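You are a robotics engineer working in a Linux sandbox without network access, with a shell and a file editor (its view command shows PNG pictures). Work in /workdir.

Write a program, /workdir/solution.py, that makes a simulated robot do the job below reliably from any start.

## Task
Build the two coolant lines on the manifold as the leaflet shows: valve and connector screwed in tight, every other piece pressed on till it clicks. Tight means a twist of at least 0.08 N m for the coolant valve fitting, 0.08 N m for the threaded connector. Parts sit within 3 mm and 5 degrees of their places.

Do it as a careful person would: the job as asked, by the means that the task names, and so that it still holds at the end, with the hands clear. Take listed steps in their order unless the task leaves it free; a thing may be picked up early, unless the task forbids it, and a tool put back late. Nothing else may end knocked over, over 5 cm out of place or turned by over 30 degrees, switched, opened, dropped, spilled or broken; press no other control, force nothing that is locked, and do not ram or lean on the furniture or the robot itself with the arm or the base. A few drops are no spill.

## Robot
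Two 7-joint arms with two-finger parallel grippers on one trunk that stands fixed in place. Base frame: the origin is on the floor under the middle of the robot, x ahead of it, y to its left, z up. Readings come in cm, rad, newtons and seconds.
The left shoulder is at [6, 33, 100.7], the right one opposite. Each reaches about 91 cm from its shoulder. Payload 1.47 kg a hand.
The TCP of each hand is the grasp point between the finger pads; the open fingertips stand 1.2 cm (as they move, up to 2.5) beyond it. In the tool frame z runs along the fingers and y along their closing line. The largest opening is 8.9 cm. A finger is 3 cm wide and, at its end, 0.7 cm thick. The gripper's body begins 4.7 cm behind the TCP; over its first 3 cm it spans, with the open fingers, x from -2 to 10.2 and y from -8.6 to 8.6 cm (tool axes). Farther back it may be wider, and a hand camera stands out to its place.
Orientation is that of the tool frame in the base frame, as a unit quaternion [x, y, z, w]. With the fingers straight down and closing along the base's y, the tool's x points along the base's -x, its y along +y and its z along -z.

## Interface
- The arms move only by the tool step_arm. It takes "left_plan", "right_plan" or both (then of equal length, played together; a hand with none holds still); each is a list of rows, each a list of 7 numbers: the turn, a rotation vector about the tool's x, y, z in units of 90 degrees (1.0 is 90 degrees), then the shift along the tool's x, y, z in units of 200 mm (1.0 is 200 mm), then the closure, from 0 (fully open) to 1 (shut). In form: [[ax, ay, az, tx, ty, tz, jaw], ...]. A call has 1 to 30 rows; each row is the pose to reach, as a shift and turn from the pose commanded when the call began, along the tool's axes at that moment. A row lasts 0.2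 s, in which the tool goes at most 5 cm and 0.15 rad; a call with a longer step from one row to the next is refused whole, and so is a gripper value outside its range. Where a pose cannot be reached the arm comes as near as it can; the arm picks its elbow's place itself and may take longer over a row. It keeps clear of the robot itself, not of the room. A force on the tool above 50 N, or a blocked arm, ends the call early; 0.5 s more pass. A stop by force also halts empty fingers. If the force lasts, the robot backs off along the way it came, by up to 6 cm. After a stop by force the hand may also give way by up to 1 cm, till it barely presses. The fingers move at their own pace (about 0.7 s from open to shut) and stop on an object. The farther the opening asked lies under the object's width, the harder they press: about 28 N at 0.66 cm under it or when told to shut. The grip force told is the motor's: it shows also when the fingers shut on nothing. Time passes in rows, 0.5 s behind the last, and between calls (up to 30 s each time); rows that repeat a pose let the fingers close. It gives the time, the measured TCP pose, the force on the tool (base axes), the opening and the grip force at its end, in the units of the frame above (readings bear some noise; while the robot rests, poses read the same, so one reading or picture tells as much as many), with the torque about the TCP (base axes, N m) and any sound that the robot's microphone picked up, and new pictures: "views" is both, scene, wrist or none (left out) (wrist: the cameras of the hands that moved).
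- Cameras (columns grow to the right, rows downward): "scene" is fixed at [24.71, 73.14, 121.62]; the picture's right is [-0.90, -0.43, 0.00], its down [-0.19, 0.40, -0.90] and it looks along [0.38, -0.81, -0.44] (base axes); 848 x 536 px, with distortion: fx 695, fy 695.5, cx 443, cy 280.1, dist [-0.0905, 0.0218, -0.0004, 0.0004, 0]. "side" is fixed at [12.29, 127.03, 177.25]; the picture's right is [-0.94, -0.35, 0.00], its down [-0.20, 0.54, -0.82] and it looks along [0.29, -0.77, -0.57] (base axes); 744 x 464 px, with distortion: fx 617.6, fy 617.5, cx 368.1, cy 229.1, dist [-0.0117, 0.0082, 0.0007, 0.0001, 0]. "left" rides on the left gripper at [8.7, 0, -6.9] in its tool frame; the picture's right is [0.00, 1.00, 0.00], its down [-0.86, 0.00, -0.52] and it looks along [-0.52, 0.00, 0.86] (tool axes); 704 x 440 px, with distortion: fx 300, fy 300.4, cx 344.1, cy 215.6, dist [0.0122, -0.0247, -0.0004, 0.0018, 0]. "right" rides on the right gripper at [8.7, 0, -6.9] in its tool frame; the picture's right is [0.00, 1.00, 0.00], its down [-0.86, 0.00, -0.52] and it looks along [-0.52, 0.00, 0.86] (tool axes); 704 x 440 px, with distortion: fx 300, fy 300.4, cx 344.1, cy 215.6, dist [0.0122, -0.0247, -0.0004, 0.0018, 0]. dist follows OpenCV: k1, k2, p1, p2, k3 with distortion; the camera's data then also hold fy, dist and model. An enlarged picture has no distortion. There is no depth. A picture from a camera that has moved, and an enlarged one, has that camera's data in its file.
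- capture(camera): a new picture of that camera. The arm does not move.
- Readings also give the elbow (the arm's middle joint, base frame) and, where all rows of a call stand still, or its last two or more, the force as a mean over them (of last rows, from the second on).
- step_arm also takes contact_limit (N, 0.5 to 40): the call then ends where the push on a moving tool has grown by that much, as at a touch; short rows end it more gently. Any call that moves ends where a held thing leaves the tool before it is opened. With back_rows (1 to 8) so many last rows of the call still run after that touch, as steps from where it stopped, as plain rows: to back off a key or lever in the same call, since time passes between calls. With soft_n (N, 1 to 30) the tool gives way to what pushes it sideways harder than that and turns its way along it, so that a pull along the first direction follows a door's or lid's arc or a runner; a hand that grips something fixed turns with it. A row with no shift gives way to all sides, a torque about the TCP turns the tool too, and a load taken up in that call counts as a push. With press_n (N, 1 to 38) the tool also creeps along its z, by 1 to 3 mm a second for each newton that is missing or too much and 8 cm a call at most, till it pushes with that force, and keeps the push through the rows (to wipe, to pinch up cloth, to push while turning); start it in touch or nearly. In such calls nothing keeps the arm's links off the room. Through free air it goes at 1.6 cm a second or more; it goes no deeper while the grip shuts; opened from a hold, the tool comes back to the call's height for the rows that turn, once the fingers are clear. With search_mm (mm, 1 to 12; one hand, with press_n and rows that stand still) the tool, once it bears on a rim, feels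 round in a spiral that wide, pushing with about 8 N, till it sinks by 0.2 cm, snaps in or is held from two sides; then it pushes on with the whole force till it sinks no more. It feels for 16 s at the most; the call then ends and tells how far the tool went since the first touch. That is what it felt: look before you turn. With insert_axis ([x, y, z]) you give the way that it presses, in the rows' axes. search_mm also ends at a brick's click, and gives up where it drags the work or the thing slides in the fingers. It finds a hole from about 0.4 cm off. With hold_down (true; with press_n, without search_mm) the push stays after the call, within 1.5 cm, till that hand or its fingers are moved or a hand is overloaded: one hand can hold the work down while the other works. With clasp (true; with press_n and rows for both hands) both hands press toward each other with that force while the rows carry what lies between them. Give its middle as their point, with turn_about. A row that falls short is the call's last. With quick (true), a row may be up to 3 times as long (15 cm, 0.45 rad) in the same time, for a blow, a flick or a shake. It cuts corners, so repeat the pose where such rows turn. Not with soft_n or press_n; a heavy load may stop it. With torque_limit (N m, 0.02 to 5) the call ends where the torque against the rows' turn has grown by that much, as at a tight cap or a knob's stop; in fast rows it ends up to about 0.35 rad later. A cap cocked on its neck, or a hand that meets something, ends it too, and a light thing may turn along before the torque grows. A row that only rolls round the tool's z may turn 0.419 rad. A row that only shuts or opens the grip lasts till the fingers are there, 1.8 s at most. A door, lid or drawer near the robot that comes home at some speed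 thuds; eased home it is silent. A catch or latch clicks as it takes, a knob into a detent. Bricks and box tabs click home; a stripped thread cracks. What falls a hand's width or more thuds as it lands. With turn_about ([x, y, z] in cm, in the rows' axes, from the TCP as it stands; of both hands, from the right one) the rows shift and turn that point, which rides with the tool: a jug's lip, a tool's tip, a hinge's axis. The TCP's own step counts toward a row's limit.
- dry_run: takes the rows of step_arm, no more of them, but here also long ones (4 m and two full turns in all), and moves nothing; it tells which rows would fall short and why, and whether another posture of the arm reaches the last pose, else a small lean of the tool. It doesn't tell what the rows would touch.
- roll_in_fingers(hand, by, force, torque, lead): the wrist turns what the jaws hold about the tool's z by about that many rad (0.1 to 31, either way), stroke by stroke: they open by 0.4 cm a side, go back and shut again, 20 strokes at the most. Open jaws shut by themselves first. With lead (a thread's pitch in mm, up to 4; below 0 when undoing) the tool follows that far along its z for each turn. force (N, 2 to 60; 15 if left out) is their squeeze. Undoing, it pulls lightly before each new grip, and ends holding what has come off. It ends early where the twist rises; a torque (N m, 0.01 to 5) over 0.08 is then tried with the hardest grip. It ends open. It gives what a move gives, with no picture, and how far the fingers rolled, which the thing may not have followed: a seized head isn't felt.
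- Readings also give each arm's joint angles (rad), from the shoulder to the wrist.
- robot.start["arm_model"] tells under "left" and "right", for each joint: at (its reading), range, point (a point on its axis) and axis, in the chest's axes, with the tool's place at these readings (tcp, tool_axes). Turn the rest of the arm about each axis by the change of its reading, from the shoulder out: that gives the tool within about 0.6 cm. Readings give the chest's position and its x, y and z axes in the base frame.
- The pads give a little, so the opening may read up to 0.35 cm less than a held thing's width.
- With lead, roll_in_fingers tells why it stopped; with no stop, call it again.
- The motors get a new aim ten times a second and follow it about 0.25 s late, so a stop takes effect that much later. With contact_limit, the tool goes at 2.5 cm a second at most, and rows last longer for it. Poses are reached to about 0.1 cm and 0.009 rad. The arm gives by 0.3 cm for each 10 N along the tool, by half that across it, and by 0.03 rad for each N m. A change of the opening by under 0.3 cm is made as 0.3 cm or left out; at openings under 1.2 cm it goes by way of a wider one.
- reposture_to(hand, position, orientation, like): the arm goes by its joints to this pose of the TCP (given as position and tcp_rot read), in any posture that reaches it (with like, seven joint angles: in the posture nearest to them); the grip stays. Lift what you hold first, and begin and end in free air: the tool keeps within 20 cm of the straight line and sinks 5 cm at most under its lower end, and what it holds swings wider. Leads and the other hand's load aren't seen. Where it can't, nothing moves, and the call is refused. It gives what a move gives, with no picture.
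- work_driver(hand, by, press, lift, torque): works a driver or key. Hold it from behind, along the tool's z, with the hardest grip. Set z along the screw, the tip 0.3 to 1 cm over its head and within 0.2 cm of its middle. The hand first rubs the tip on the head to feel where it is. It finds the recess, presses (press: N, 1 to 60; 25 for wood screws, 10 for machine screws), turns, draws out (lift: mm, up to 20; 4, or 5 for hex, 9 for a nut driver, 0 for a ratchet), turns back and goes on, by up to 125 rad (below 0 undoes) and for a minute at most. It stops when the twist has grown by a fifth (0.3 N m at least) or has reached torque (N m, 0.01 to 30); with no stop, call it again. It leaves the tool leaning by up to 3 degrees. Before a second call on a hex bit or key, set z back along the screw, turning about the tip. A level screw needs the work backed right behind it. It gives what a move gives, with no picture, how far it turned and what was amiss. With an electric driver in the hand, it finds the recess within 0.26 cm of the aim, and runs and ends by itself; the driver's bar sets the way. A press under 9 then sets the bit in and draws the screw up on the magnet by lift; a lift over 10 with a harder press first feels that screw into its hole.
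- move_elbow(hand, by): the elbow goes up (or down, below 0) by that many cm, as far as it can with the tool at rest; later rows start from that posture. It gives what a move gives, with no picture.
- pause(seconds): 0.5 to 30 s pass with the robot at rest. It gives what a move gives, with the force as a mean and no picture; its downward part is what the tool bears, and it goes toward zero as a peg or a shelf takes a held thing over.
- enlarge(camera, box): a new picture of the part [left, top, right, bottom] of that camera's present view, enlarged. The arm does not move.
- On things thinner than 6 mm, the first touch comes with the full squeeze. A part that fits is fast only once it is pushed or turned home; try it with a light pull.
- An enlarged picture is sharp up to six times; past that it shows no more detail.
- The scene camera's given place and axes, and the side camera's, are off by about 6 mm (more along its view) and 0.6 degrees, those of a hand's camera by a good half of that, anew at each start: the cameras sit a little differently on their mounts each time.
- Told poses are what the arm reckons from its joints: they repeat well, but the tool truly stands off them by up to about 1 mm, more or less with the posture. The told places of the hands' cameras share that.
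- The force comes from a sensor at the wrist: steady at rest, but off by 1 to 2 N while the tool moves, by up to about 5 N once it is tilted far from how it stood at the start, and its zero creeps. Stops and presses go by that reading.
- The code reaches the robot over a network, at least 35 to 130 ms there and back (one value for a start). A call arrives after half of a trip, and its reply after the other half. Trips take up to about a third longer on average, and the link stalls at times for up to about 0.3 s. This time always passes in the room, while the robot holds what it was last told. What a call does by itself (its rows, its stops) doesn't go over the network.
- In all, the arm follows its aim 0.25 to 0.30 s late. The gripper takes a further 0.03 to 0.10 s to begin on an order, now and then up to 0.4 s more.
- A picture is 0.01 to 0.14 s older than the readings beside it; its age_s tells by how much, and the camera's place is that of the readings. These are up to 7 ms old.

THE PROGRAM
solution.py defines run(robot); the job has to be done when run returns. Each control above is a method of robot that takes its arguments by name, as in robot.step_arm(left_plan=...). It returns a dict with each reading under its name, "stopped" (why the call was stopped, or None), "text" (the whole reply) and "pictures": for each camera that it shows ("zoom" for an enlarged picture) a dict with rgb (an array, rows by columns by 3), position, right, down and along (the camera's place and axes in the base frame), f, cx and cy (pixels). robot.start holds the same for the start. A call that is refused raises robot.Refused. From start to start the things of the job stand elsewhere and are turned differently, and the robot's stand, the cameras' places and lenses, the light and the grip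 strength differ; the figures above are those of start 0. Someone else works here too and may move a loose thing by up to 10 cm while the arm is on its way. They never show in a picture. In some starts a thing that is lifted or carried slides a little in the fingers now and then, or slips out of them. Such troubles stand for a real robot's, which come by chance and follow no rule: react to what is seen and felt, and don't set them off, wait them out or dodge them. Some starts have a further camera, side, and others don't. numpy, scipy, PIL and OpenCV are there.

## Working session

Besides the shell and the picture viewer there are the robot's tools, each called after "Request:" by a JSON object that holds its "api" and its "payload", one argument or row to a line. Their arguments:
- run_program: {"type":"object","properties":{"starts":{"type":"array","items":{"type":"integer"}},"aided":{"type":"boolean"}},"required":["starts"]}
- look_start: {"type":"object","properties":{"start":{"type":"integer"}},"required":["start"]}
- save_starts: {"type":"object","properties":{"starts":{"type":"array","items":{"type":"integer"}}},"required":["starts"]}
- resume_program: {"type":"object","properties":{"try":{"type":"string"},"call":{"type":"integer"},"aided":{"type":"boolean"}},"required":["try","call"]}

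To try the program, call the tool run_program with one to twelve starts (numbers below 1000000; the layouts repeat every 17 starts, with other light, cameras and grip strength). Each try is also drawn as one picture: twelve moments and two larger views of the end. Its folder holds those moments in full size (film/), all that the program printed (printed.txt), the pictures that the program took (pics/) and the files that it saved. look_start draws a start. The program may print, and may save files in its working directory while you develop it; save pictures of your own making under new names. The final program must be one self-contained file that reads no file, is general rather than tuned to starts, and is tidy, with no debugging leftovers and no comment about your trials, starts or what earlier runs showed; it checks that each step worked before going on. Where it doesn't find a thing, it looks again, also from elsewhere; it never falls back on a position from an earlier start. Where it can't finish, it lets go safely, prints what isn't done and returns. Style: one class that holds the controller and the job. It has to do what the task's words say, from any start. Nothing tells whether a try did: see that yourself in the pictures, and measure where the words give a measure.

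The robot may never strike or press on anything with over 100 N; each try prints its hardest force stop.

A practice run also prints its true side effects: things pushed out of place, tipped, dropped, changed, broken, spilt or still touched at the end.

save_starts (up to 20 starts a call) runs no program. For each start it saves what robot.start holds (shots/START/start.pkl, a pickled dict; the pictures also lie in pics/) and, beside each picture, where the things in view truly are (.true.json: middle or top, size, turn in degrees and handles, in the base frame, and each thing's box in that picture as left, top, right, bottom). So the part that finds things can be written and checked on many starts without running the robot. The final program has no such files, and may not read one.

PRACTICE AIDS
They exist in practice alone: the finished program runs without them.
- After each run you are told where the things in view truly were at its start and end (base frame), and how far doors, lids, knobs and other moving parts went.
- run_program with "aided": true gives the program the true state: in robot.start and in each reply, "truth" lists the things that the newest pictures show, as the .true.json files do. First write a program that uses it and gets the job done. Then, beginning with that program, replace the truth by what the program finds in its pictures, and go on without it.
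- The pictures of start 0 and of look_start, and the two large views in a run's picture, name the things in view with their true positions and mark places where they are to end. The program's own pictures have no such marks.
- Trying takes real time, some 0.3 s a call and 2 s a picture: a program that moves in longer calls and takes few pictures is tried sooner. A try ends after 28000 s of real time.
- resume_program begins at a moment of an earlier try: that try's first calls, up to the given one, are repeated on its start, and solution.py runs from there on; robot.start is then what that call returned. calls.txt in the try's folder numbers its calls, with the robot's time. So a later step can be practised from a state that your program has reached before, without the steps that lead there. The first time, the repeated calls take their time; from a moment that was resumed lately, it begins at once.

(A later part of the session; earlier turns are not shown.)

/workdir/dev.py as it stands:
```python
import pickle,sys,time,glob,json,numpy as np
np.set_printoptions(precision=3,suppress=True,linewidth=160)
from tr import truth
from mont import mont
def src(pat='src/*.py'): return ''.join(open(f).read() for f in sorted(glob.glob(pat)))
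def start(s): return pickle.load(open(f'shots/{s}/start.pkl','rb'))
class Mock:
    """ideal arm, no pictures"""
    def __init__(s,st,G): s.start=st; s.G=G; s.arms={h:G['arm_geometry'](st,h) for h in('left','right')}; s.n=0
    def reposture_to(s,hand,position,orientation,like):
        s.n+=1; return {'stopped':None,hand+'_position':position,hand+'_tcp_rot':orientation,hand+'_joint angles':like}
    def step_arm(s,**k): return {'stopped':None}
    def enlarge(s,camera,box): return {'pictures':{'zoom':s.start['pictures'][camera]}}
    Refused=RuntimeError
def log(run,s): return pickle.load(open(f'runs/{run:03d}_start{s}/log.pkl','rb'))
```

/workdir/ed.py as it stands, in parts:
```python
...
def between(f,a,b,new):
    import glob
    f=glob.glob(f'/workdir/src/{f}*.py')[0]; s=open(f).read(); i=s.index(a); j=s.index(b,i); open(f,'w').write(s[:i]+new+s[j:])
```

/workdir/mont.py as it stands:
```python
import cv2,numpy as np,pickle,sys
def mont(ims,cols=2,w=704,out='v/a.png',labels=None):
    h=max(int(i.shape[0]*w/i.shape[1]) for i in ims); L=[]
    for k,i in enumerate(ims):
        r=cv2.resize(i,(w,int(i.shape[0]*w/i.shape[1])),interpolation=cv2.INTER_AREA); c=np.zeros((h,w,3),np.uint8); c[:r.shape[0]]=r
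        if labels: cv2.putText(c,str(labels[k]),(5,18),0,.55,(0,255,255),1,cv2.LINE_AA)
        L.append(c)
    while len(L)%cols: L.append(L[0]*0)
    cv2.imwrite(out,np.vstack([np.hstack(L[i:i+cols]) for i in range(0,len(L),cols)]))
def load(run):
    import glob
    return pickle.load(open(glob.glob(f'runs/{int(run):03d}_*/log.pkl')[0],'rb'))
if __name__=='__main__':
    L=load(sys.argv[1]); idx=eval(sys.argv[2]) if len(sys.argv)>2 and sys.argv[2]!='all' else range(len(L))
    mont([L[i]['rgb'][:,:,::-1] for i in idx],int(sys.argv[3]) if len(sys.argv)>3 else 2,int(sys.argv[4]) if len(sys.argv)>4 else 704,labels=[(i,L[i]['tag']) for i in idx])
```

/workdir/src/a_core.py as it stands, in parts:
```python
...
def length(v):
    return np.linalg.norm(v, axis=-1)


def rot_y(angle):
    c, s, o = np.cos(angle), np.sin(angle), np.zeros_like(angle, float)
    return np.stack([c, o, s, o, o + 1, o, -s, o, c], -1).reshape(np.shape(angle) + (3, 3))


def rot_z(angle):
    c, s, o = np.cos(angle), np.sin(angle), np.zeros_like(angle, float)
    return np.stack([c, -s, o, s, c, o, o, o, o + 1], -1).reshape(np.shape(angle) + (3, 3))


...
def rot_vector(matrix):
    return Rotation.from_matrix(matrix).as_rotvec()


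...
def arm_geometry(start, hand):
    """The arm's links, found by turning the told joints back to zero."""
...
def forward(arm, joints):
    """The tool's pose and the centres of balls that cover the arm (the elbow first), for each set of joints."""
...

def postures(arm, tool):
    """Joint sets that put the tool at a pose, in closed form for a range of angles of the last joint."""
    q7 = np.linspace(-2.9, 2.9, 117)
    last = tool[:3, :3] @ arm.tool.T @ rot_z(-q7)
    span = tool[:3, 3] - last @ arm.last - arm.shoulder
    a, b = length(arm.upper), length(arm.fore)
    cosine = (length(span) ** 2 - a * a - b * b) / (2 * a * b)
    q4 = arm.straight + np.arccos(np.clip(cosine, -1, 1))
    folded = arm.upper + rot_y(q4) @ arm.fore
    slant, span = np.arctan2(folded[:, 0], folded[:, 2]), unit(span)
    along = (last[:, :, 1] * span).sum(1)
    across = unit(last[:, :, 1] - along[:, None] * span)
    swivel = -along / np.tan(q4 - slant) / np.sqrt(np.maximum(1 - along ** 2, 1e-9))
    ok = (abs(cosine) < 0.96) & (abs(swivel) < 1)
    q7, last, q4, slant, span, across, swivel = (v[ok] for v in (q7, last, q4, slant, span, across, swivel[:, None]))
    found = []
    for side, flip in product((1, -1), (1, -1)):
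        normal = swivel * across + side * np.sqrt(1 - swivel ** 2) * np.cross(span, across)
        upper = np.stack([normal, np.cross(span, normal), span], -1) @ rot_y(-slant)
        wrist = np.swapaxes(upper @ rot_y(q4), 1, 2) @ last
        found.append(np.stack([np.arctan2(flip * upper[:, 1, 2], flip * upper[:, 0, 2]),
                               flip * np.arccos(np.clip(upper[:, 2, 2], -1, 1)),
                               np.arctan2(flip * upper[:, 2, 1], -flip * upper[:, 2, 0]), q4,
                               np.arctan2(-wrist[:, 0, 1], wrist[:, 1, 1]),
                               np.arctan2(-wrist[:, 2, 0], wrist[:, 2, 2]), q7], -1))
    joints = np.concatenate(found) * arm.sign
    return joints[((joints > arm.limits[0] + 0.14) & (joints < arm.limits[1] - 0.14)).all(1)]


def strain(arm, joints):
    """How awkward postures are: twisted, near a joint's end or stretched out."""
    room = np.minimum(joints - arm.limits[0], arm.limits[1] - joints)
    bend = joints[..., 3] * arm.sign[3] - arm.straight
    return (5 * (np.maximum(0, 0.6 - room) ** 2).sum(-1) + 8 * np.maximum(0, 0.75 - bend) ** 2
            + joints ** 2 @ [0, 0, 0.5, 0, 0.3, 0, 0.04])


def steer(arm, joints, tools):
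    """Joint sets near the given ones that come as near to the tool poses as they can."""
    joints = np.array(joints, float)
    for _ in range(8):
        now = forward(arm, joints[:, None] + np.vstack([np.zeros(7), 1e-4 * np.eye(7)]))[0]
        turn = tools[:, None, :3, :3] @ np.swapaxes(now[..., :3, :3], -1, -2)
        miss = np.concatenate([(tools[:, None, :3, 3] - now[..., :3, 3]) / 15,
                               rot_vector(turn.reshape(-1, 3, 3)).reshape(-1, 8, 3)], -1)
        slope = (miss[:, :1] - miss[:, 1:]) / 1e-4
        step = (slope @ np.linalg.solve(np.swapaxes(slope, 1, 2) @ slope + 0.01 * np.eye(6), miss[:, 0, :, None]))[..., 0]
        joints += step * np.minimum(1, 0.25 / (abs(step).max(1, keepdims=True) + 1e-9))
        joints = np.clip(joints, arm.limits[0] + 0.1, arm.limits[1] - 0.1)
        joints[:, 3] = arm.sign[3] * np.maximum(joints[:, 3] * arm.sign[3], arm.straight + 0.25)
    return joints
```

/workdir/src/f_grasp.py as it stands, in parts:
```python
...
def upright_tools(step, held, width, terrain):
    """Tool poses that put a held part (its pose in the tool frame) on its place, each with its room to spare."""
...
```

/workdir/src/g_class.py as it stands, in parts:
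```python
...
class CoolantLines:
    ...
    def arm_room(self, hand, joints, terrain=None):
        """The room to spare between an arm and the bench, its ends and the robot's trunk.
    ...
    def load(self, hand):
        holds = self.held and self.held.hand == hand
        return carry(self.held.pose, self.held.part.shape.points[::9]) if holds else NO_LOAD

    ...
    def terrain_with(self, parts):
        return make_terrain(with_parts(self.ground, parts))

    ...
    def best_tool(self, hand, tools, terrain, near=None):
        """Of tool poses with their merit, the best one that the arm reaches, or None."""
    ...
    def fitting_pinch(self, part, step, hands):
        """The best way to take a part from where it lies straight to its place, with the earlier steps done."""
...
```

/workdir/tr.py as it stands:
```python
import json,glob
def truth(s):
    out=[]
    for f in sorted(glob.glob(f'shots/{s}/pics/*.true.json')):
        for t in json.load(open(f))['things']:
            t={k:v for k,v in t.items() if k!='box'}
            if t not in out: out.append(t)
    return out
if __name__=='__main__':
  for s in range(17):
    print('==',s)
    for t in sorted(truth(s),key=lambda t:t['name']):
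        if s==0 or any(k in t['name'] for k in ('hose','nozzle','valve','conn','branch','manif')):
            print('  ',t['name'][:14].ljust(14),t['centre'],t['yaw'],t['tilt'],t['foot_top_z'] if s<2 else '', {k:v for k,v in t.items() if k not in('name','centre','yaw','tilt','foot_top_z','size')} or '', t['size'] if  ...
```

```bash
cd /workdir && cat dbg.py st.py e9.py ed.py an.py
```

```text
# ---- development harness
import pickle,time,traceback
STOP=None; TRIES=6; RESUME=None; EXP=None
import io,zlib
_SH={x.name:x for x in(VALVE,CONNECTOR,SHORT_HOSE,LONG_HOSE,BRANCH,ROUND_NOZZLE,FLAT_NOZZLE)}
_KEYS=('white','mount','bench','opening','aim','hands','active','ends','lane','resting','steps','loose','held','ground','clicks','state')
class _P(pickle.Pickler):
    def persistent_id(s,o):
        if o is Record: return 'Record'
        return o.name if isinstance(o,Record) and hasattr(o,'skin') else None
class _U(pickle.Unpickler):
    def persistent_load(s,n): return Record if n=='Record' else _SH[n]
def _save(s):
    d={k:getattr(s,k) for k in _KEYS}; d['state']={k:v for k,v in d['state'].items() if k not in('pictures','text')}
    b=io.BytesIO(); _P(b).dump(d); return zlib.compress(b.getvalue(),1)
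def _load(s,b):
    for k,v in _U(io.BytesIO(zlib.decompress(b))).load().items(): setattr(s,k,v)
    s.remap()

def _wrap(s,name,show=None):
    f=getattr(s,name)
    def g(*a,**k):
        t=time.process_time(); d=' '.join(x.shape.name if hasattr(x,'shape') and hasattr(x.shape,'name') else x for x in a if isinstance(x,str) or isinstance(x,Record))
        s.LOG(f"> {name} {d}"); s.tag.append(name)
        if name not in('close_views','handy_places'): s.STATES[s.N[0]]=_save(s)
        try: r=f(*a,**k)
        finally: s.tag.pop()
        if show: s.LOG(f"< {name} {d} {show(r)} cpu{time.process_time()-t:.1f}")
        return r
    setattr(s,name,g)
def run(robot):
    np.set_printoptions(precision=2,suppress=True,linewidth=200)
    if RESUME: robot.start['pictures']={h:robot.capture(camera=h)['pictures'][h] for h in HANDS}
    s=CoolantLines(robot); pics=[]; lines=[]; s.tag=['top']; N=[0]; snaps=[]
    s.STATES={}; s.N=N
    s.LOG=lambda m: lines.append(f"[{N[0]}] {m}")
    raw=s.call
    def call(c,**k):
        N[0]+=1
        try: r=raw(c,**k)
        except Setback:
            s.LOG(f"refused {c} {k} from {s.joints(k.get('hand','left'))}"); raise
        h=k.get('hand') or k.get('camera') or ('left' if 'left_plan' in k else 'right')
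        if c=='enlarge':
            p=dict(r['pictures']['zoom']); p['rgb']=cv2.imencode('.jpg',p['rgb'][:,:,::-1],[1,97,cv2.IMWRITE_JPEG_SAMPLING_FACTOR,0x111111])[1]
            p.update(hand=h,tag='/'.join(s.tag[1:]),w=s.width(h),bench=s.bench[h],mount=s.mount[h],white=s.white[h],n=N[0],tool=s.tool(h),truth=r.get('truth'),
                     parts=[(q.shape.name,q.frame.copy()) for q in s.loose+s.built()],held=s.held and (s.held.part.shape.name,s.held.pose.copy())); pics.append(p)
        elif c!='reposture_to' or r['stopped']:
            ex=[l for l in r['text'].splitlines() if not l.startswith(('left','right','clock','chest'))]
            s.LOG(f"   {c[:4]} {h[0]} { {a:b for a,b in k.items() if a in('contact_limit','press_n','search_mm','torque_limit')} or ''} p{s.tool(h)[:3,3]} F{np.array(r[h+'_ft_force'])@s.bench[h][:3,:3]} Tz{r[h+'_ft_torque'][2]} w{s.width(h)} g{r[h+'_gripper_force']} {' '.join(ex).replace('the force on the tool changed by as much as was asked','TOUCH').split('; the commanded pose')[0][:230]} {' '.join(l for l in ex if 'heard' in l)}")
        return r
    s.call=call
    rr=s.rows
    def rows(h,steps,**o):
        r=rr(h,steps,**o); e=inverse(s.bench[h])@s.aim[h]; lines[-1]+=f" aim-p{(e-s.tool(h))[:3,3]}"; return r
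    s.rows=rows
    P=lambda p: p and f"{p.hand} merit{p.merit:.2f} val{p.value:.2f} w{p.width:.2f} d{p.depth:.2f} z{p.tool[:3,2]} axis{p.held[:3,2]} foot{p.held[:3,3]}"
    for n in('take','relocate','lay_down','set_on','screw_in','tighten','turn_in_port','press_on','recover','close_views','carry_out'): _wrap(s,n)
    _wrap(s,'calibrate_hand',lambda r:[(h,s.bench[h][:3,3]) for h in s.hands])
    def sv(r): snaps.append((s.ground,[(q.shape.name,q.frame.copy()) for q in s.loose],dict(s.bench),s.lane,list(s.hands))); return [(q.shape.name[:3],round(q.score,2)) for q in s.loose]
    _wrap(s,'survey',sv); _wrap(s,'handy_places',lambda r:[(a,round(b,1)) for a,b in r])
    _wrap(s,'check_hold',lambda r:f"axis{s.held.pose[:3,2]} x{s.held.pose[:3,0]} foot{s.held.pose[:3,3]}")
    _wrap(s,'examine',lambda r:{k:round(float(v),3) for k,v in vars(r).items()})
    for n in('fitting_pinch','moving_pinch'):
        def mk(f,n=n):
            def g(*a):
                r=f(*a)
                if s.tag[-1]!='handy_places': s.LOG(f"  {n} {P(r)}")
                return r
            return g
        setattr(s,n,mk(getattr(s,n)))
    import builtins
    globals()['print']=lambda *a:(s.LOG('!! '+' '.join(map(str,a))),builtins.print(f'[{N[0]}]',*a))
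    globals()['ATTEMPTS']=TRIES
    if STOP is not None:
        class Halt(BaseException): pass
        f=s.carry_out
        def co(step):
            if s.steps.index(step)>=STOP: raise Halt()
            f(step)
        s.carry_out=co
    try:
        if RESUME:
            import base64
            _load(s,base64.b64decode(RESUME[1])); N[0]=RESUME[0]
            if EXP: EXP(s,robot)
            else: s.build()
        else: s.run()
    except BaseException as e:
        if type(e).__name__!='Halt': builtins.print(traceback.format_exc()[-900:])
    builtins.print('calls',N[0],'clock',round(s.state['clock']),'cpu',round(time.process_time()))
    open('trace.txt','w').write('\n'.join(lines)); pickle.dump(dict(pics=pics,snaps=snaps,states=s.STATES),open('log.pkl','wb'))
from an import *
exec(open('dbg.py').read())
def load(run,s,n):
    c=CoolantLines(Mock(start(s%17),globals())); _load(c,log(run,s)['states'][n]); return c
import pickle
def run(robot):
    np.set_printoptions(precision=2,suppress=True)
    h='left'; arm=arm_geometry(robot.start,h); st=dict(robot.start); out=[]
    def told(): return pose(Rotation.from_quat(st[h+'_tcp_rot']).as_matrix(),st[h+'_position'])
    S=dict(aim=told())
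    def play(Ts):
        rows=[]
        for T in Ts:
            w=inverse(S['aim'])@T; rows.append([*map(float,rot_vector(w[:3,:3])/(np.pi/2)),*map(float,w[:3,3]/20),0.0])
        q0=st[h+'_joint angles']; r=robot.step_arm(left_plan=rows); st.update(r); out.append((q0,np.array(Ts),r[h+'_joint angles'],told(),r['clock'])); S['aim']=Ts[-1]
        if r['stopped']: print(r['stopped']); S['aim']=told()
    def go(q,chunk):
        q0=np.array(st[h+'_joint angles']); n=int(abs(q-q0).sum()/0.09)+2
        Ts=forward(arm,np.linspace(q0,q,n))[0][1:]
        for i in range(0,len(Ts),chunk): play(Ts[i:i+chunk])
        print('plan',q,'got',np.array(st[h+'_joint angles']),'miss',round(length((told()-Ts[-1])[:3,3]),2))
    print(st[h+'_joint angles'])
    for i in range(3): play([S['aim']]*10); print(st[h+'_joint angles'])
    rng=np.random.default_rng(1)
    Q=[[0.1,0.2,0,1.9,0,1.0,-1],[0.1,0.3,0,1.7,0,1.1,1.0],[0.3,0.1,-0.1,2.2,0.2,0.3,0.1],[0.7,0.3,-0.4,2.3,0.6,-0.6,0.1],[0.96,0.6,-0.36,2.2,1.0,-1.1,0.3],[0.3,0.1,-0.1,2.2,0.2,0.3,0.1],
       [-0.3,0.3,0.3,1.6,-0.8,1.3,-1.5],[-0.4,-0.6,0.1,2.4,0,1.3,1.2],[0.4,0.4,-0.5,1.4,1.0,1.6,2.0],[0.1,0.2,0,1.9,0,1.0,0]]
    for i,q in enumerate(Q): go(np.array(q,float),4 if i%2 else 12)
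    r=robot.move_elbow(hand=h,by=-4); print(st[h+'_elbow'],r[h+'_elbow'],r[h+'_joint angles']); st.update(r)
    for i in range(2): play([S['aim']]*10); print(st[h+'_joint angles'])
    pickle.dump(out,open('ik.pkl','wb'))
def sub(f,a,b):
    import glob
    f=glob.glob(f'/workdir/src/{f}*.py')[0]; s=open(f).read(); assert s.count(a)==1,(f,s.count(a),a); open(f,'w').write(s.replace(a,b))
def between(f,a,b,new):
    import glob
    f=glob.glob(f'/workdir/src/{f}*.py')[0]; s=open(f).read(); i=s.index(a); j=s.index(b,i); open(f,'w').write(s[:i]+new+s[j:])
from dev import *
exec(src('src/[a-f]*.py')); exec(src('src/g*.py'))
ALLS=[VALVE,CONNECTOR,SHORT_HOSE,LONG_HOSE,BRANCH,ROUND_NOZZLE,ROUND_NOZZLE,FLAT_NOZZLE]; SH={s.name:s for s in ALLS}
def V(p):
    q=dict(p); q['rgb']=cv2.imdecode(p['rgb'],1)[:,:,::-1]; v=make_view(q,p['white'],p['mount'],p['w'],p['bench']); v.p=p; return v
def parts_of(L): return [Record(shape=SH[n],frame=f) for n,f in L]
def hshow(H):
    im=cv2.applyColorMap((np.sqrt(np.clip(H,0,12)/12)*255).astype(np.uint8),cv2.COLORMAP_TURBO); im[H<0]=0
    return im[70:280][::-1,::-1]
def draw(v,parts=None):
    im=np.clip(v.rgb*1.6,0,255).astype(np.uint8)[:,:,::-1].copy()
    if parts is None:
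        parts=parts_of(v.p['parts'])
        if v.p['held']: parts.append(Record(shape=SH[v.p['held'][0]],frame=v.p['tool']@v.p['held'][1]))
    for p in parts:
        for cc in cv2.findContours(covered(v,[p]),cv2.RETR_LIST,1)[0]: cv2.polylines(im,[cc],True,(255,255,255),1)
    return im
def show(run,s,idx,cols=3,w=500):
    P=log(run,s)['pics']; mont([draw(V(P[i])) for i in idx],cols,w,labels=[f"{i} c{P[i]['n']} {P[i]['tag'][-28:]}" for i in idx])
def listing(run,s):
    print(' '.join(f"{i}:c{p['n']}:{p['tag'].split('/')[-1][:6]}" for i,p in enumerate(log(run,s)['pics']) if p['tag'] not in('survey','calibrate_hand')))
if __name__=='__main__':
    a=sys.argv
    if len(a)==3: listing(int(a[1]),int(a[2]))
    else: show(int(a[1]),int(a[2]),eval(a[3]),*map(int,a[4:]))
```

```bash
cd /workdir && cat dev.py && cat > t16.py <<'E'
from an import *
np.set_printoptions(precision=2,suppress=True,linewidth=200)
D=pickle.load(open('runs/036_start4/ik.pkl','rb'))
arm=arm_geometry(start(4),'left')
def jac(q):
    now=forward(arm,q+np.vstack([np.zeros(7),1e-5*np.eye(7)]))[0]
    return np.concatenate([(now[1:,:3,3]-now[0,:3,3])/100, rot_vector(now[1:,:3,:3]@now[0,:3,:3].T)],1).T/1e-5, now[0]
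def track(q,Ts,W=np.ones(7)):
    q=np.array(q,float)
    for T in Ts:
        for _ in range(4):
            J,now=jac(q); e=np.r_[(T[:3,3]-now[:3,3])/100,rot_vector(T[:3,:3]@now[:3,:3].T)]
            q=q+W*(J.T@np.linalg.solve((J*W)@J.T+1e-6*np.eye(6),e*0.6))
    return q
t=0
for q0,Ts,q1,told,clock in D:
    p=track(q0,Ts); p=track(p,Ts[-1:].repeat(3,0))
    J,_=jac(np.array(q1)); n=np.linalg.svd(J)[2][-1]; n*=np.sign(n[2])
    print(len(Ts),round(clock-t,1),np.array(q1),'d',round(float((q1-p)@n),3),'n',n,round(length(q1-p-((q1-p)@n)*n),3)); t=clock
E
python t16.py
```

```text
import pickle,sys,time,glob,json,numpy as np
np.set_printoptions(precision=3,suppress=True,linewidth=160)
from tr import truth
from mont import mont
def src(pat='src/*.py'): return ''.join(open(f).read() for f in sorted(glob.glob(pat)))
def start(s): return pickle.load(open(f'shots/{s}/start.pkl','rb'))
class Mock:
    """ideal arm, no pictures"""
    def __init__(s,st,G): s.start=st; s.G=G; s.arms={h:G['arm_geometry'](st,h) for h in('left','right')}; s.n=0
    def reposture_to(s,hand,position,orientation,like):
        s.n+=1; return {'stopped':None,hand+'_position':position,hand+'_tcp_rot':orientation,hand+'_joint angles':like}
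    def step_arm(s,**k): return {'stopped':None}
    def enlarge(s,camera,box): return {'pictures':{'zoom':s.start['pictures'][camera]}}
    Refused=RuntimeError
def log(run,s): return pickle.load(open(f'runs/{run:03d}_start{s}/log.pkl','rb'))
10 10.8 [-0.39 -0.76  0.05  2.5   0.04  1.4   1.15] d 0.0 n [-0.69 -0.02  0.5  -0.    0.35  0.02 -0.39] 0.002
10 2.6 [-0.39 -0.76  0.05  2.5   0.04  1.4   1.15] d 0.0 n [-0.69 -0.02  0.5  -0.    0.35  0.02 -0.39] 0.002
10 2.7 [-0.39 -0.76  0.05  2.5   0.04  1.4   1.15] d 0.0 n [-0.69 -0.02  0.5  -0.    0.35  0.02 -0.39] 0.002
12 3.0 [-0.22 -0.54 -0.01  2.36  0.01  1.31  0.68] d 0.001 n [-0.71  0.    0.56 -0.    0.3   0.   -0.3 ] 0.005
12 3.0 [-0.08 -0.33 -0.04  2.23 -0.01  1.22  0.2 ] d 0.002 n [-0.72  0.01  0.63  0.    0.22 -0.   -0.19] 0.006
12 3.0 [ 0.01 -0.1  -0.04  2.09  0.    1.13 -0.3 ] d 0.0 n [-0.72  0.    0.69 -0.    0.08  0.   -0.06] 0.007
12 3.0 [ 0.06  0.11  0.    1.95 -0.    1.04 -0.79] d 0.002 n [-0.69  0.    0.72 -0.   -0.09  0.    0.07] 0.011
5 1.6 [ 0.07  0.2   0.04  1.9  -0.02  1.   -0.99] d 0.001 n [-0.67  0.    0.72 -0.   -0.17  0.    0.12] 0.011
4 1.4 [ 0.09  0.21  0.01  1.87 -0.01  1.02 -0.71] d 0.0 n [-0.66  0.    0.72 -0.   -0.18  0.    0.13] 0.008
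4 1.4 [ 0.12  0.23 -0.01  1.84 -0.01  1.03 -0.42] d 0.004 n [-0.66 -0.    0.72 -0.   -0.19  0.    0.13] 0.006
4 1.4 [ 0.14  0.24 -0.04  1.81  0.01  1.04 -0.15] d 0.002 n [-0.65 -0.01  0.72  0.   -0.2  -0.    0.14] 0.007
4 1.5 [ 0.16  0.26 -0.07  1.79  0.01  1.05  0.14] d 0.001 n [-0.65 -0.01  0.72  0.   -0.21 -0.    0.15] 0.008
4 1.7 [ 0.19  0.27 -0.09  1.76  0.02  1.07  0.41] d 0.003 n [-0.64 -0.02  0.72  0.   -0.22 -0.    0.15] 0.005
4 1.4 [ 0.21  0.29 -0.13  1.73  0.04  1.08  0.69] d 0.0 n [-0.63 -0.02  0.72  0.   -0.23 -0.01  0.16] 0.008
4 1.4 [ 0.24  0.3  -0.16  1.7   0.05  1.1   0.97] d 0.002 n [-0.63 -0.03  0.72  0.   -0.25 -0.01  0.16] 0.006
12 3.0 [ 0.22  0.22 -0.09  1.9   0.09  0.78  0.64] d 0.002 n [-0.66 -0.01  0.7   0.   -0.22 -0.01  0.15] 0.008
12 3.0 [ 0.21  0.14 -0.03  2.1   0.13  0.45  0.3 ] d 0.003 n [-0.68 -0.    0.69  0.   -0.2  -0.01  0.14] 0.015
6 1.8 [0.2  0.1  0.   2.2  0.16 0.3  0.13] d -0.0 n [-0.69 -0.    0.69  0.01 -0.18 -0.01  0.13] 0.02
4 1.4 [0.2  0.13 0.01 2.22 0.18 0.17 0.15] d 0.002 n [-0.67 -0.    0.65  0.01 -0.29 -0.02  0.22] 0.006
4 1.4 [ 0.22  0.15 -0.    2.24  0.18  0.05  0.21] d 0.005 n [-0.59 -0.    0.54  0.02 -0.48 -0.02  0.38] 0.013
4 1.4 [ 0.33  0.18 -0.11  2.26  0.12 -0.08  0.3 ] d 0.001 n [-0.3  -0.01  0.19  0.02 -0.71 -0.01  0.61] 0.025
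4 1.4 [ 0.55  0.21 -0.34  2.28  0.15 -0.2   0.35] d -0.013 n [-0.13 -0.    0.27 -0.02  0.71 -0.   -0.64] 0.039
4 1.4 [ 0.68  0.24 -0.46  2.29  0.25 -0.31  0.32] d 0.001 n [-0.36 -0.03  0.5  -0.03  0.56 -0.02 -0.56] 0.012
4 1.4 [ 0.8   0.28 -0.55  2.3   0.38 -0.43  0.27] d 0.003 n [-0.46 -0.07  0.59 -0.05  0.44 -0.04 -0.49] 0.005
4 1.4 [ 0.86  0.32 -0.6   2.32  0.48 -0.55  0.23] d 0.004 n [-0.52 -0.1   0.64 -0.05  0.33 -0.07 -0.43] 0.008
1 0.9 [ 0.88  0.33 -0.61  2.32  0.52 -0.57  0.21] d 0.002 n [-0.53 -0.1   0.65 -0.05  0.31 -0.08 -0.42] 0.01
12 3.0 [ 1.    0.49 -0.55  2.26  0.78 -0.85  0.3 ] d 0.011 n [-0.58 -0.15  0.68 -0.06  0.1  -0.2  -0.36] 0.012
9 2.4 [ 1.08  0.64 -0.5   2.21  1.02 -1.04  0.35] d 0.005 n [-0.59 -0.17  0.66 -0.06 -0.06 -0.3  -0.28] 0.011
4 1.4 [ 1.04  0.59 -0.49  2.21  0.95 -0.92  0.33] d 0.005 n [-0.59 -0.16  0.67 -0.07  0.01 -0.27 -0.32] 0.012
4 1.5 [ 0.99  0.55 -0.48  2.22  0.86 -0.79  0.34] d 0.002 n [-0.57 -0.14  0.67 -0.07  0.11 -0.22 -0.37] 0.008
4 1.4 [ 0.95  0.51 -0.47  2.22  0.79 -0.68  0.33] d 0.002 n [-0.55 -0.12  0.65 -0.08  0.2  -0.18 -0.42] 0.014
4 1.4 [ 0.9   0.46 -0.46  2.22  0.7  -0.56  0.33] d 0.004 n [-0.5  -0.09  0.62 -0.08  0.32 -0.13 -0.48] 0.021
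4 1.5 [ 0.83  0.41 -0.43  2.22  0.6  -0.44  0.33] d 0.002 n [-0.43 -0.06  0.56 -0.08  0.44 -0.08 -0.54] 0.019
4 1.4 [ 0.74  0.36 -0.38  2.22  0.48 -0.34  0.33] d 0.004 n [-0.34 -0.03  0.47 -0.07  0.55 -0.04 -0.59] 0.012
4 1.6 [ 0.64  0.3  -0.31  2.22  0.39 -0.23  0.31] d 0.002 n [-0.16  0.    0.29 -0.06  0.68 -0.01 -0.65] 0.01
4 1.4 [ 0.54  0.26 -0.24  2.22  0.34 -0.12  0.27] d -0.011 n [-0.13 -0.02  0.02  0.06 -0.74 -0.02  0.65] 0.033
4 1.5 [ 0.43  0.21 -0.15  2.21  0.33  0.    0.19] d -0.008 n [-0.45 -0.02  0.38  0.04 -0.62 -0.03  0.51] 0.006
4 1.4 [ 0.41  0.17 -0.15  2.21  0.3   0.12  0.13] d -0.0 n [-0.61 -0.02  0.59  0.02 -0.42 -0.03  0.32] 0.014
4 1.5 [ 0.39  0.12 -0.17  2.2   0.26  0.24  0.09] d -0.001 n [-0.68 -0.02  0.67  0.01 -0.25 -0.02  0.19] 0.013
2 1.0 [ 0.39  0.1  -0.19  2.2   0.21  0.3   0.1 ] d 0.001 n [-0.69 -0.01  0.69  0.01 -0.18 -0.01  0.14] 0.023
12 3.0 [ 0.36  0.14 -0.19  2.09  0.03  0.48 -0.21] d 0.005 n [-0.68 -0.02  0.69  0.   -0.2  -0.    0.14] 0.02
12 3.1 [ 0.32  0.18 -0.2   1.98 -0.12  0.68 -0.55] d 0.007 n [-0.67 -0.02  0.7  -0.   -0.2   0.01  0.14] 0.004
12 3.0 [ 0.28  0.21 -0.22  1.87 -0.28  0.85 -0.87] d 0.007 n [-0.66 -0.03  0.71 -0.01 -0.2   0.04  0.13] 0.007
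12 3.0 [ 0.24  0.25 -0.24  1.76 -0.45  1.02 -1.19] d 0.008 n [-0.64 -0.04  0.72 -0.02 -0.21  0.07  0.13] 0.011
12 3.0 [ 0.2   0.28 -0.27  1.65 -0.6   1.17 -1.5 ] d 0.008 n [-0.62 -0.04  0.73 -0.02 -0.22  0.1   0.12] 0.011
3 1.2 [ 0.19  0.29 -0.28  1.62 -0.64  1.21 -1.58] d 0.003 n [-0.62 -0.05  0.74 -0.02 -0.22  0.1   0.12] 0.004
4 1.4 [ 0.18  0.24 -0.29  1.67 -0.59  1.21 -1.43] d 0.002 n [-0.64 -0.04  0.73 -0.02 -0.18  0.08  0.11] 0.005
4 1.4 [ 0.18  0.19 -0.31  1.71 -0.55  1.21 -1.27] d 0.003 n [-0.66 -0.04  0.73 -0.01 -0.15  0.06  0.09] 0.009
4 1.7 [ 0.18  0.14 -0.32  1.76 -0.51  1.22 -1.11] d 0.002 n [-0.67 -0.03  0.73 -0.01 -0.11  0.04  0.07] 0.009
4 1.4 [ 0.18  0.08 -0.33  1.8  -0.48  1.23 -0.95] d 0.003 n [-0.69 -0.02  0.72 -0.01 -0.07  0.03  0.04] 0.007
4 1.4 [ 0.18  0.03 -0.33  1.85 -0.45  1.23 -0.78] d 0.003 n [-0.7  -0.01  0.71 -0.   -0.02  0.01  0.02] 0.008
4 1.4 [ 0.17 -0.02 -0.33  1.89 -0.42  1.25 -0.61] d 0.002 n [-0.71  0.    0.7   0.    0.01 -0.01 -0.01] 0.007
4 1.4 [ 0.16 -0.08 -0.33  1.94 -0.4   1.25 -0.44] d 0.003 n [-0.72  0.02  0.69  0.    0.06 -0.02 -0.05] 0.015
4 1.4 [ 0.15 -0.13 -0.33  1.98 -0.38  1.26 -0.27] d 0.003 n [-0.73  0.03  0.68  0.01  0.1  -0.03 -0.07] 0.008
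4 1.4 [ 0.14 -0.18 -0.31  2.02 -0.35  1.28 -0.09] d 0.005 n [-0.73  0.04  0.66  0.01  0.13 -0.05 -0.11] 0.01
4 1.4 [ 0.12 -0.23 -0.3   2.07 -0.33  1.28  0.08] d 0.002 n [-0.73  0.05  0.65  0.01  0.16 -0.05 -0.14] 0.004
4 1.4 [ 0.1  -0.29 -0.28  2.12 -0.31  1.29  0.26] d 0.004 n [-0.73  0.06  0.63  0.01  0.2  -0.06 -0.17] 0.015
4 1.4 [ 0.07 -0.34 -0.26  2.15 -0.28  1.3   0.43] d 0.003 n [-0.73  0.06  0.61  0.01  0.22 -0.07 -0.2 ] 0.005
4 1.5 [ 0.04 -0.39 -0.24  2.2  -0.26  1.3   0.6 ] d 0.004 n [-0.72  0.06  0.6   0.01  0.25 -0.07 -0.22] 0.003
4 1.5 [ 0.   -0.45 -0.21  2.25 -0.23  1.3   0.78] d 0.005 n [-0.72  0.06  0.58  0.01  0.27 -0.07 -0.25] 0.011
4 1.4 [-0.03 -0.5  -0.18  2.3  -0.2   1.31  0.95] d 0.002 n [-0.71  0.06  0.57  0.01  0.29 -0.07 -0.28] 0.007
4 1.4 [-0.07 -0.54 -0.15  2.34 -0.17  1.31  1.12] d 0.006 n [-0.71  0.05  0.56  0.01  0.31 -0.06 -0.3 ] 0.005
4 1.4 [-0.12 -0.59 -0.12  2.39 -0.14  1.31  1.29] d 0.005 n [-0.7   0.04  0.54  0.01  0.32 -0.05 -0.32] 0.008
1 0.8 [-0.13 -0.61 -0.11  2.4  -0.13  1.31  1.32] d -0.0 n [-0.7   0.04  0.54  0.01  0.33 -0.05 -0.33] 0.008
12 3.0 [-0.09 -0.39 -0.13  2.19  0.13  1.38  1.45] d 0.008 n [-0.73  0.04  0.6  -0.01  0.23  0.04 -0.22] 0.005
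12 3.0 [-0.05 -0.17 -0.14  1.97  0.37  1.44  1.6 ] d 0.005 n [-0.73  0.02  0.66 -0.01  0.11  0.04 -0.09] 0.007
12 3.0 [-0.03  0.04 -0.12  1.76  0.59  1.49  1.76] d 0.002 n [-0.7  -0.    0.71  0.   -0.02 -0.01  0.02] 0.005
12 3.0 [ 0.01  0.23 -0.07  1.55  0.75  1.5   1.95] d 0.003 n [-0.64 -0.01  0.75  0.02 -0.15 -0.09  0.08] 0.009
8 2.3 [ 0.05  0.36 -0.02  1.42  0.84  1.49  2.06] d 0.002 n [-0.58 -0.01  0.76  0.02 -0.24 -0.15  0.11] 0.006
4 1.5 [ 0.05  0.34 -0.02  1.46  0.77  1.45  1.89] d 0.001 n [-0.59 -0.01  0.75  0.02 -0.23 -0.13  0.11] 0.005
4 1.4 [ 0.06  0.33 -0.02  1.51  0.69  1.4   1.7 ] d -0.001 n [-0.6  -0.01  0.75  0.02 -0.22 -0.12  0.12] 0.012
4 1.6 [ 0.07  0.31 -0.02  1.55  0.62  1.36  1.53] d 0.0 n [-0.61 -0.01  0.74  0.02 -0.22 -0.1   0.12] 0.014
4 1.4 [ 0.07  0.3  -0.02  1.59  0.55  1.32  1.35] d 0.001 n [-0.62 -0.01  0.74  0.02 -0.21 -0.09  0.12] 0.012
4 1.4 [ 0.07  0.28 -0.01  1.64  0.47  1.27  1.17] d -0.0 n [-0.63 -0.01  0.74  0.02 -0.2  -0.08  0.13] 0.011
4 1.6 [ 0.07  0.27 -0.    1.67  0.4   1.24  0.99] d 0.001 n [-0.63 -0.    0.73  0.01 -0.2  -0.06  0.13] 0.004
4 1.4 [0.07 0.26 0.   1.72 0.32 1.19 0.81] d -0.002 n [-0.64 -0.    0.73  0.01 -0.19 -0.05  0.13] 0.009
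4 1.5 [0.07 0.25 0.01 1.75 0.25 1.15 0.64] d -0.0 n [-0.65 -0.    0.72  0.01 -0.19 -0.04  0.13] 0.008
4 1.5 [0.07 0.23 0.02 1.8  0.18 1.11 0.45] d 0.001 n [-0.65  0.    0.72  0.01 -0.19 -0.03  0.13] 0.005
4 1.4 [0.07 0.22 0.03 1.84 0.1  1.06 0.28] d -0.0 n [-0.66  0.    0.72  0.   -0.18 -0.01  0.12] 0.005
4 1.4 [0.06 0.21 0.04 1.88 0.02 1.03 0.1 ] d 0.001 n [-0.66  0.01  0.72  0.   -0.17 -0.    0.12] 0.008
2 1.0 [ 0.06  0.2   0.04  1.9  -0.01  1.    0.01] d -0.001 n [-0.67  0.01  0.72 -0.   -0.17  0.    0.12] 0.007
10 4.5 [-1.    0.55  1.3   1.87 -0.6   1.14  0.41] d -0.002 n [-0.23  0.49  0.47 -0.05 -0.54  0.27  0.35] 0.009
10 2.6 [-1.    0.55  1.3   1.87 -0.6   1.14  0.41] d -0.0 n [-0.23  0.49  0.47 -0.05 -0.54  0.27  0.35] 0.009
```

```bash
cd /workdir && for f in t11.py t13.py t14.py t15.py tr.py; do echo "## $f"; cat $f | cut -c1-220; done; ls runs | tr '\n' ' '; ls shots | tr '\n' ' '
```

```text
## t11.py
from an import *
import t9
def crop(v,p,r=4):
    im=draw(v,[p]); c=carry(p.frame,p.shape.middle); k=r*v.focal/carry(v.to_camera,c)[2]; u=project(v,c); z=130/k
    return cv2.warpAffine(im,np.array([[z,0,130-z*u[0]],[0,z,130-z*u[1]]]),(260,260),flags=cv2.INTER_CUBIC)
def ins(v,p): u=project(v,carry(p.frame,p.shape.middle)); return 30<u[0]<674 and 30<u[1]<412
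if __name__=='__main__':
  ims=[]; P=log(22,2)['pics']
  for idx in ([32,33],[54,55],[56,57],[60,61],[82,83],[104,105],[126,127]):
    Vs=[V(P[i]) for i in idx]; L=parts_of(P[idx[0]]['parts']); p=[q for q in L if q.shape is VALVE][0]
    sc=refine(p,Vs,[q for q in L if q is not p]); print(idx,round(sc,2),carry(p.frame,VALVE.middle),'handle',-p.frame[:3,1]); 
    if len(ims)<8: ims+=[crop(v,p) for v in Vs]
  for n in (0,6,10,11):
    Vs=t9.load(20,n); f,b=free_depth(Vs); L=find_parts(Vs,(BACK>f-2)&(BACK<b+1)&(BESIDE<48),ALLS,[]); p=[q for q in L if q.shape is VALVE][0]; print(n,round(p.score,2),-p.frame[:3,1]); ims+=[crop(v,p) for v in Vs if ins(
  mont(ims,6,260)
## t13.py
from an import *
P=log(24,2)['pics']
for i,col in((57,0.49),(58,0.49),(48,0.53),(35,0.5)):
    v=V(P[i]); H,W=v.open.shape; x=int(W*col)
    print(i,H,W,' '.join(f"{y}:{tuple(int(c) for c in v.soft[y,x])}".replace(' ','') for y in range(int(H*.45),int(H*.84),9)))
## t14.py
from an import *
# survey regression on a logged run
for a in sys.argv[1:]:
    run,s=map(int,a.split(':')); L=log(run,s); P=[p for p in L['pics'] if p['tag']=='survey'][:18]; views=[V(p) for p in P]
    t=time.time(); front,back=free_depth(views)
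    F=find_parts(views,(BACK>front-2)&(BACK<back+1)&(BESIDE<48),ALLS,[])
    print(a,[(q.shape.name[:3],round(q.score,2)) for q in F],round(time.time()-t,1))
## t15.py
from st import *
for s,n,i in((4,89,0),(2,223,1)):
    c=load(31,s,n); hand=c.held.hand; step=c.steps[i]
    plan=c.best_tool(hand, upright_tools(step, c.held.pose, c.held.width, c.terrain), c.terrain, c.joints(hand))
    found=c.posture(hand,c.above(hand,plan.tool,3.0),plan.joints)
    stops=c.route(hand,c.joints(hand),found.joints); prev=c.joints(hand); print('from',prev)
    for q in stops:
        T=c.arm_places(hand,np.linspace(prev,q,6))[0]; print(q,T[-1,:3,3],'z',T[:,2,3]); prev=q
## tr.py
import json,glob
def truth(s):
    out=[]
    for f in sorted(glob.glob(f'shots/{s}/pics/*.true.json')):
        for t in json.load(open(f))['things']:
            t={k:v for k,v in t.items() if k!='box'}
            if t not in out: out.append(t)
    return out
if __name__=='__main__':
  for s in range(17):
    print('==',s)
    for t in sorted(truth(s),key=lambda t:t['name']):
        if s==0 or any(k in t['name'] for k in ('hose','nozzle','valve','conn','branch','manif')):
            print('  ',t['name'][:14].ljust(14),t['centre'],t['yaw'],t['tilt'],t['foot_top_z'] if s<2 else '', {k:v for k,v in t.items() if k not in('name','centre','yaw','tilt','foot_top_z','size')} or '', t['size'] if 
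002_start6 003_start15 004_start0 005_start0 006_start0 007_start0 008_start0 009_start0 010_start0 011_start0 012_start0 013_start0 014_start0 015_start0 016_start0 017_start0 018_start0 019_start0 019_start4 020_start0 020_start10 020_start11 020_start6 021_start0 021_start2 021_start7 022_start2 023_start2 024_start2 025_start2 026_start0 026_start2 027_start0 027_start2 028_start0 029_start0 030_start0 031_start0 031_start1 031_start2 031_start4 032_start4 033_start4 034_start4 035_start4 036_start4 0 1 10 11 12 13 14 15 16 2 3 4 5 6 7 8 9 
```

```bash
cd /workdir && cp -r src src_031 && cat > /tmp/p1.py <<'E'
import sys; sys.path.insert(0,'/workdir')
from ed import *
between('a','def postures(arm, tool):','def strain(arm, joints):','''def postures(arm, tool):
    """Joint sets that put the tool at a pose with the elbow at its highest, over the line from shoulder to wrist."""
    def solve(q7):
        last = tool[:3, :3] @ arm.tool.T @ rot_z(-q7)
        span = tool[:3, 3] - last @ arm.last - arm.shoulder
        a, b = length(arm.upper), length(arm.fore)
        cosine = (length(span) ** 2 - a * a - b * b) / (2 * a * b)
        q1, q4 = np.arctan2(span[:, 1], span[:, 0]), arm.straight + np.arccos(np.clip(cosine, -1, 1))
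        folded = arm.upper + rot_y(q4) @ arm.fore
        q2 = np.arctan2(length(span[:, :2]), span[:, 2]) - np.arctan2(folded[:, 0], folded[:, 2])
        wrist = np.swapaxes(rot_z(q1) @ rot_y(q2 + q4), 1, 2) @ last
        q5, q6 = np.arctan2(-wrist[:, 0, 1], wrist[:, 1, 1]), np.arctan2(-wrist[:, 2, 0], wrist[:, 2, 2])
        return np.stack([q1, q2, 0 * q1, q4, q5, q6, q7], -1) * arm.sign, wrist[:, 2, 1], abs(cosine) < 0.96

    grid = np.arange(-3, 3, 0.1)
    skew = solve(grid)[1]
    at = np.flatnonzero(skew[:-1] * skew[1:] < 0)
    joints, _, reached = solve(grid[at] + 0.1 * skew[at] / (skew[at] - skew[at + 1]))
    return joints[reached & ((joints > arm.limits[0] + 0.2) & (joints < arm.limits[1] - 0.2)).all(1)]


''')
s=open('/workdir/src/a_core.py').read(); i=s.index('def steer(')
open('/workdir/src/a_core.py','w').write(s[:i]+'''def follow(arm, joints, tools):
    """The postures that an arm takes along tool poses: it moves its joints as little as it can, and may fall short."""
    way, (low, high) = [joints], arm.limits + [[0.1], [-0.1]]
    for tool in tools:
        for _ in range(3):
            now = forward(arm, joints + np.vstack([np.zeros(7), 1e-4 * np.eye(7)]))[0]
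            miss = np.hstack([(tool - now)[:, :3, 3] / 15, rot_vector(tool[:3, :3] @ np.swapaxes(now[:, :3, :3], 1, 2))])
            slope = (miss[0] - miss[1:]) / 1e-4
            step = slope @ np.linalg.solve(slope.T @ slope + 0.002 * np.eye(6), miss[0])
            joints = np.clip(joints + step * 0.2 / max(0.2, abs(step).max()), low, high)
            joints[3] = arm.sign[3] * max(joints[3] * arm.sign[3], arm.straight + 0.25)
        way.append(joints)
    return np.array(way)


def apart(a, b):
    """The distance and the angle between poses."""
    cosine = ((a[..., :3, :3] * b[..., :3, :3]).sum((-1, -2)) - 1) / 2
    return length((a - b)[..., :3, 3]), np.arccos(np.clip(cosine, -1, 1))


def in_strides(values, tools):
    """Values given along a way of tool poses, taken anew at even strides of at most 2.5 cm and 0.11 rad."""
    distance, angle = apart(tools[:-1], tools[1:])
    effort = np.cumsum([0, *np.maximum(distance / 2.5, angle / 0.11) + 1e-6])
    at = np.linspace(0, effort[-1], int(effort[-1]) + 2)
    return np.stack([np.interp(at, effort, column) for column in values.T], -1)


''')
E
python /tmp/p1.py
cat > t17.py <<'E'
import dev,sys
if sys.argv[1]=='old':
    _s=dev.src; dev.src=lambda p:_s(p.replace('src/','src_031/'))
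from st import *
for s in (0,1,2,4):
    S=log(31,s)['states']; n=sorted(k for k in S if k>30)
    for k in n:
        c=load(31,s,k)
        if c.loose: break
    t=time.time(); out=[]
    for st in c.steps:
        p=[q for q in c.loose if q.shape is st.shape]
        for q in p[:1]:
            pl=c.fitting_pinch(q,st,c.hands); out.append(f"{pl.hand[0]}{pl.merit:.1f}/{pl.value:.1f}" if pl else '-')
    print(s,k,out,round(time.time()-t,1))
E
python t17.py old; python t17.py new
```

```text
0 78 ['r2.3/3.0', '-', 'r2.7/3.6', '-', 'l2.2/2.9', 'l2.2/2.9', 'l3.1/3.5', 'r1.2/2.0'] 3.4
1 79 ['l2.2/2.9', 'r2.1/2.8', 'l1.7/2.3', '-', '-', '-', 'l3.2/3.6', '-'] 2.9
2 81 ['l2.9/3.7', 'r1.0/1.8', 'r3.2/3.9', '-', 'r2.2/3.1', 'r2.2/3.1', 'r3.0/3.9', 'r1.5/1.9'] 3.2
4 54 ['-', '-', 'r3.2/3.9', '-', '-', '-', 'r3.2/3.9', 'r1.8/2.3'] 2.4
0 78 ['r2.1/3.0', '-', 'r2.7/3.6', '-', 'l2.2/2.7', 'l2.2/2.7', 'l1.7/1.3', 'l1.2/2.0'] 2.8
1 79 ['l2.2/2.9', 'r2.1/2.8', 'l1.7/2.1', '-', '-', '-', 'r3.2/3.4', '-'] 2.4
2 81 ['l2.9/3.6', 'r1.0/1.8', 'r3.2/3.8', '-', 'r2.2/2.4', 'r2.2/2.9', 'r3.0/3.8', 'r1.5/1.1'] 2.5
4 54 ['-', '-', 'r3.2/3.7', '-', '-', '-', 'r3.2/3.9', '-'] 1.8
```

```bash
cd /workdir && cat > t18.py <<'E'
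import dev,sys
_s=dev.src; new={}; exec(_s('src/a*.py'),new); dev.src=lambda p:_s(p.replace('src/','src_031/'))
from st import *
np.set_printoptions(precision=2,suppress=True,linewidth=200)
for s,k,idx in ((0,78,(0,4,6,7)),(2,81,(0,1,4,7)),(4,54,(2,7))):
    c=load(31,s,k)
    for i in idx:
        st=c.steps[i]; q=[q for q in c.loose if q.shape is st.shape][0]
        pl=c.fitting_pinch(q,st,c.hands); h=pl.hand; arm=c.arms[h]
        others=[o for o in c.loose if o is not q]+c.steps[:i]; T=c.terrain_with(others)
        b=c.best_tool(h,upright_tools(st,pl.held,pl.width,T),T)
        for tool,J in((pl.tool,pl.joints),(b.tool,b.joints)):
            top=new['postures'](arm,c.bench[h]@tool)
            print(s,i,h[0],J,'room%.1f'%c.arm_room(h,J,T),'cost%.2f'%strain(arm,J),'|',[(t,'dz%.1f'%(forward(arm,t)[1][0,2]-forward(arm,J)[1][0,2]),'room%.1f'%c.arm_room(h,t,T)) for t in top[np.argsort(strain(arm,top))[:1]]])
E
python t18.py | sed 's/array//g'
```

```text
0 0 r [ 0.81  1.03  0.06  1.12 -0.06  1.   -1.25] room12.4 cost0.07 | [(([ 0.84,  1.03,  0.  ,  1.12, -0.  ,  0.99, -1.28]), 'dz0.0', 'room12.4')]
0 0 r [ 1.08  1.35 -0.42  1.68  0.48 -1.23  0.3 ] room0.9 cost0.31 | [(([ 0.76,  1.29,  0.  ,  1.64,  0.29, -1.34, -0.06]), 'dz1.3', 'room0.9')]
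0 4 l [ 0.35  1.02 -0.08  1.11 -0.03  1.16 -0.55] room12.6 cost0.03 | [(([ 0.31,  1.02,  0.  ,  1.11, -0.1 ,  1.17, -0.52]), 'dz0.0', 'room12.6')]
0 4 l [ 1.31  1.3  -0.57  1.81  1.06 -1.16  0.2 ] room2.8 cost0.56 | []
0 6 l [ 0.35  0.98 -0.03  1.24 -0.09  0.77  0.6 ] room8.0 cost0.02 | [(([ 0.33,  0.98,  0.  ,  1.24, -0.13,  0.77,  0.62]), 'dz0.0', 'room8.0')]
0 6 l [ 1.3   1.54 -0.61  1.58  1.53 -1.14 -0.  ] room1.3 cost0.96 | []
0 7 r [0.37 0.74 0.37 1.9  0.39 0.1  2.15] room12.5 cost0.30 | [(([0.73, 0.71, 0.  , 1.82, 1.05, 0.26, 1.7 ]), 'dz0.5', 'room12.5')]
0 7 r [ 0.85  0.99  0.25  1.48  1.21 -1.13 -0.75] room7.7 cost0.51 | [(([ 1.03,  0.97,  0.  ,  1.5 ,  1.34, -0.99, -0.69]), 'dz0.5', 'room7.4')]
2 0 l [-0.02  1.03  0.12  1.14  0.29  0.98  1.45] room8.3 cost0.12 | [(([0.05, 1.03, 0.  , 1.13, 0.42, 1.  , 1.39]), 'dz0.0', 'room8.3')]
2 0 l [ 0.84  1.02 -0.29  2.14  0.27 -1.22  0.25] room5.3 cost0.20 | [(([ 0.58,  1.  ,  0.  ,  2.12,  0.24, -1.27, -0.01]), 'dz0.6', 'room5.3')]
2 1 r [ 0.66  0.69 -0.07  1.72 -0.19  0.77 -1.25] room8.0 cost0.08 | [(([ 0.6 ,  0.69,  0.  ,  1.71, -0.25,  0.78, -1.21]), 'dz0.0', 'room8.0')]
2 1 r [ 0.99  1.26 -0.1   1.51  1.34 -1.18 -0.35] room4.7 cost0.62 | [(([ 0.92,  1.25,  0.  ,  1.5 ,  1.27, -1.25, -0.38]), 'dz0.0', 'room5.3')]
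2 4 r [ 0.21  0.69  0.02  1.65 -0.09  0.96 -0.3 ] room6.3 cost0.01 | [(([ 0.22,  0.69,  0.  ,  1.65, -0.07,  0.96, -0.31]), 'dz0.0', 'room6.5')]
2 4 r [ 1.33  1.3  -0.62  1.94  1.08 -1.16  0.3 ] room2.7 cost0.59 | []
2 7 r [ 0.38  1.19 -0.05  0.81  0.06  1.13  1.05] room5.1 cost0.97 | [(([0.36, 1.19, 0.  , 0.81, 0.  , 1.13, 1.07]), 'dz0.0', 'room5.1')]
2 7 r [ 1.33  1.43 -0.61  1.49  1.31 -1.17 -0.05] room3.3 cost0.77 | [(([ 0.88,  0.78,  0.  ,  1.97, -2.3 ,  1.56,  2.84]), 'dz17.3', 'room5.8')]
4 2 r [ 0.25  0.38 -0.02  2.25 -0.28  0.6  -0.95] room13.5 cost0.06 | [(([ 0.23,  0.38,  0.  ,  2.25, -0.29,  0.6 , -0.94]), 'dz-0.0', 'room13.5')]
4 2 r [ 1.89  1.54 -1.07  2.61  0.1   0.26  1.95] room3.2 cost0.77 | [(([ 0.55,  1.03,  0.  ,  2.2 ,  1.55, -1.39,  0.09]), 'dz12.4', 'room5.2')]
4 7 r [-0.42  0.31  0.03  2.38 -0.04  0.45 -2.45] room9.3 cost0.24 | [(([-0.39,  0.31, -0.  ,  2.38, -0.02,  0.45, -2.46]), 'dz0.0', 'room9.6')]
4 7 r [ 1.24  1.29 -0.65  2.16  1.73 -1.16  0.1 ] room3.6 cost1.16 | []
```

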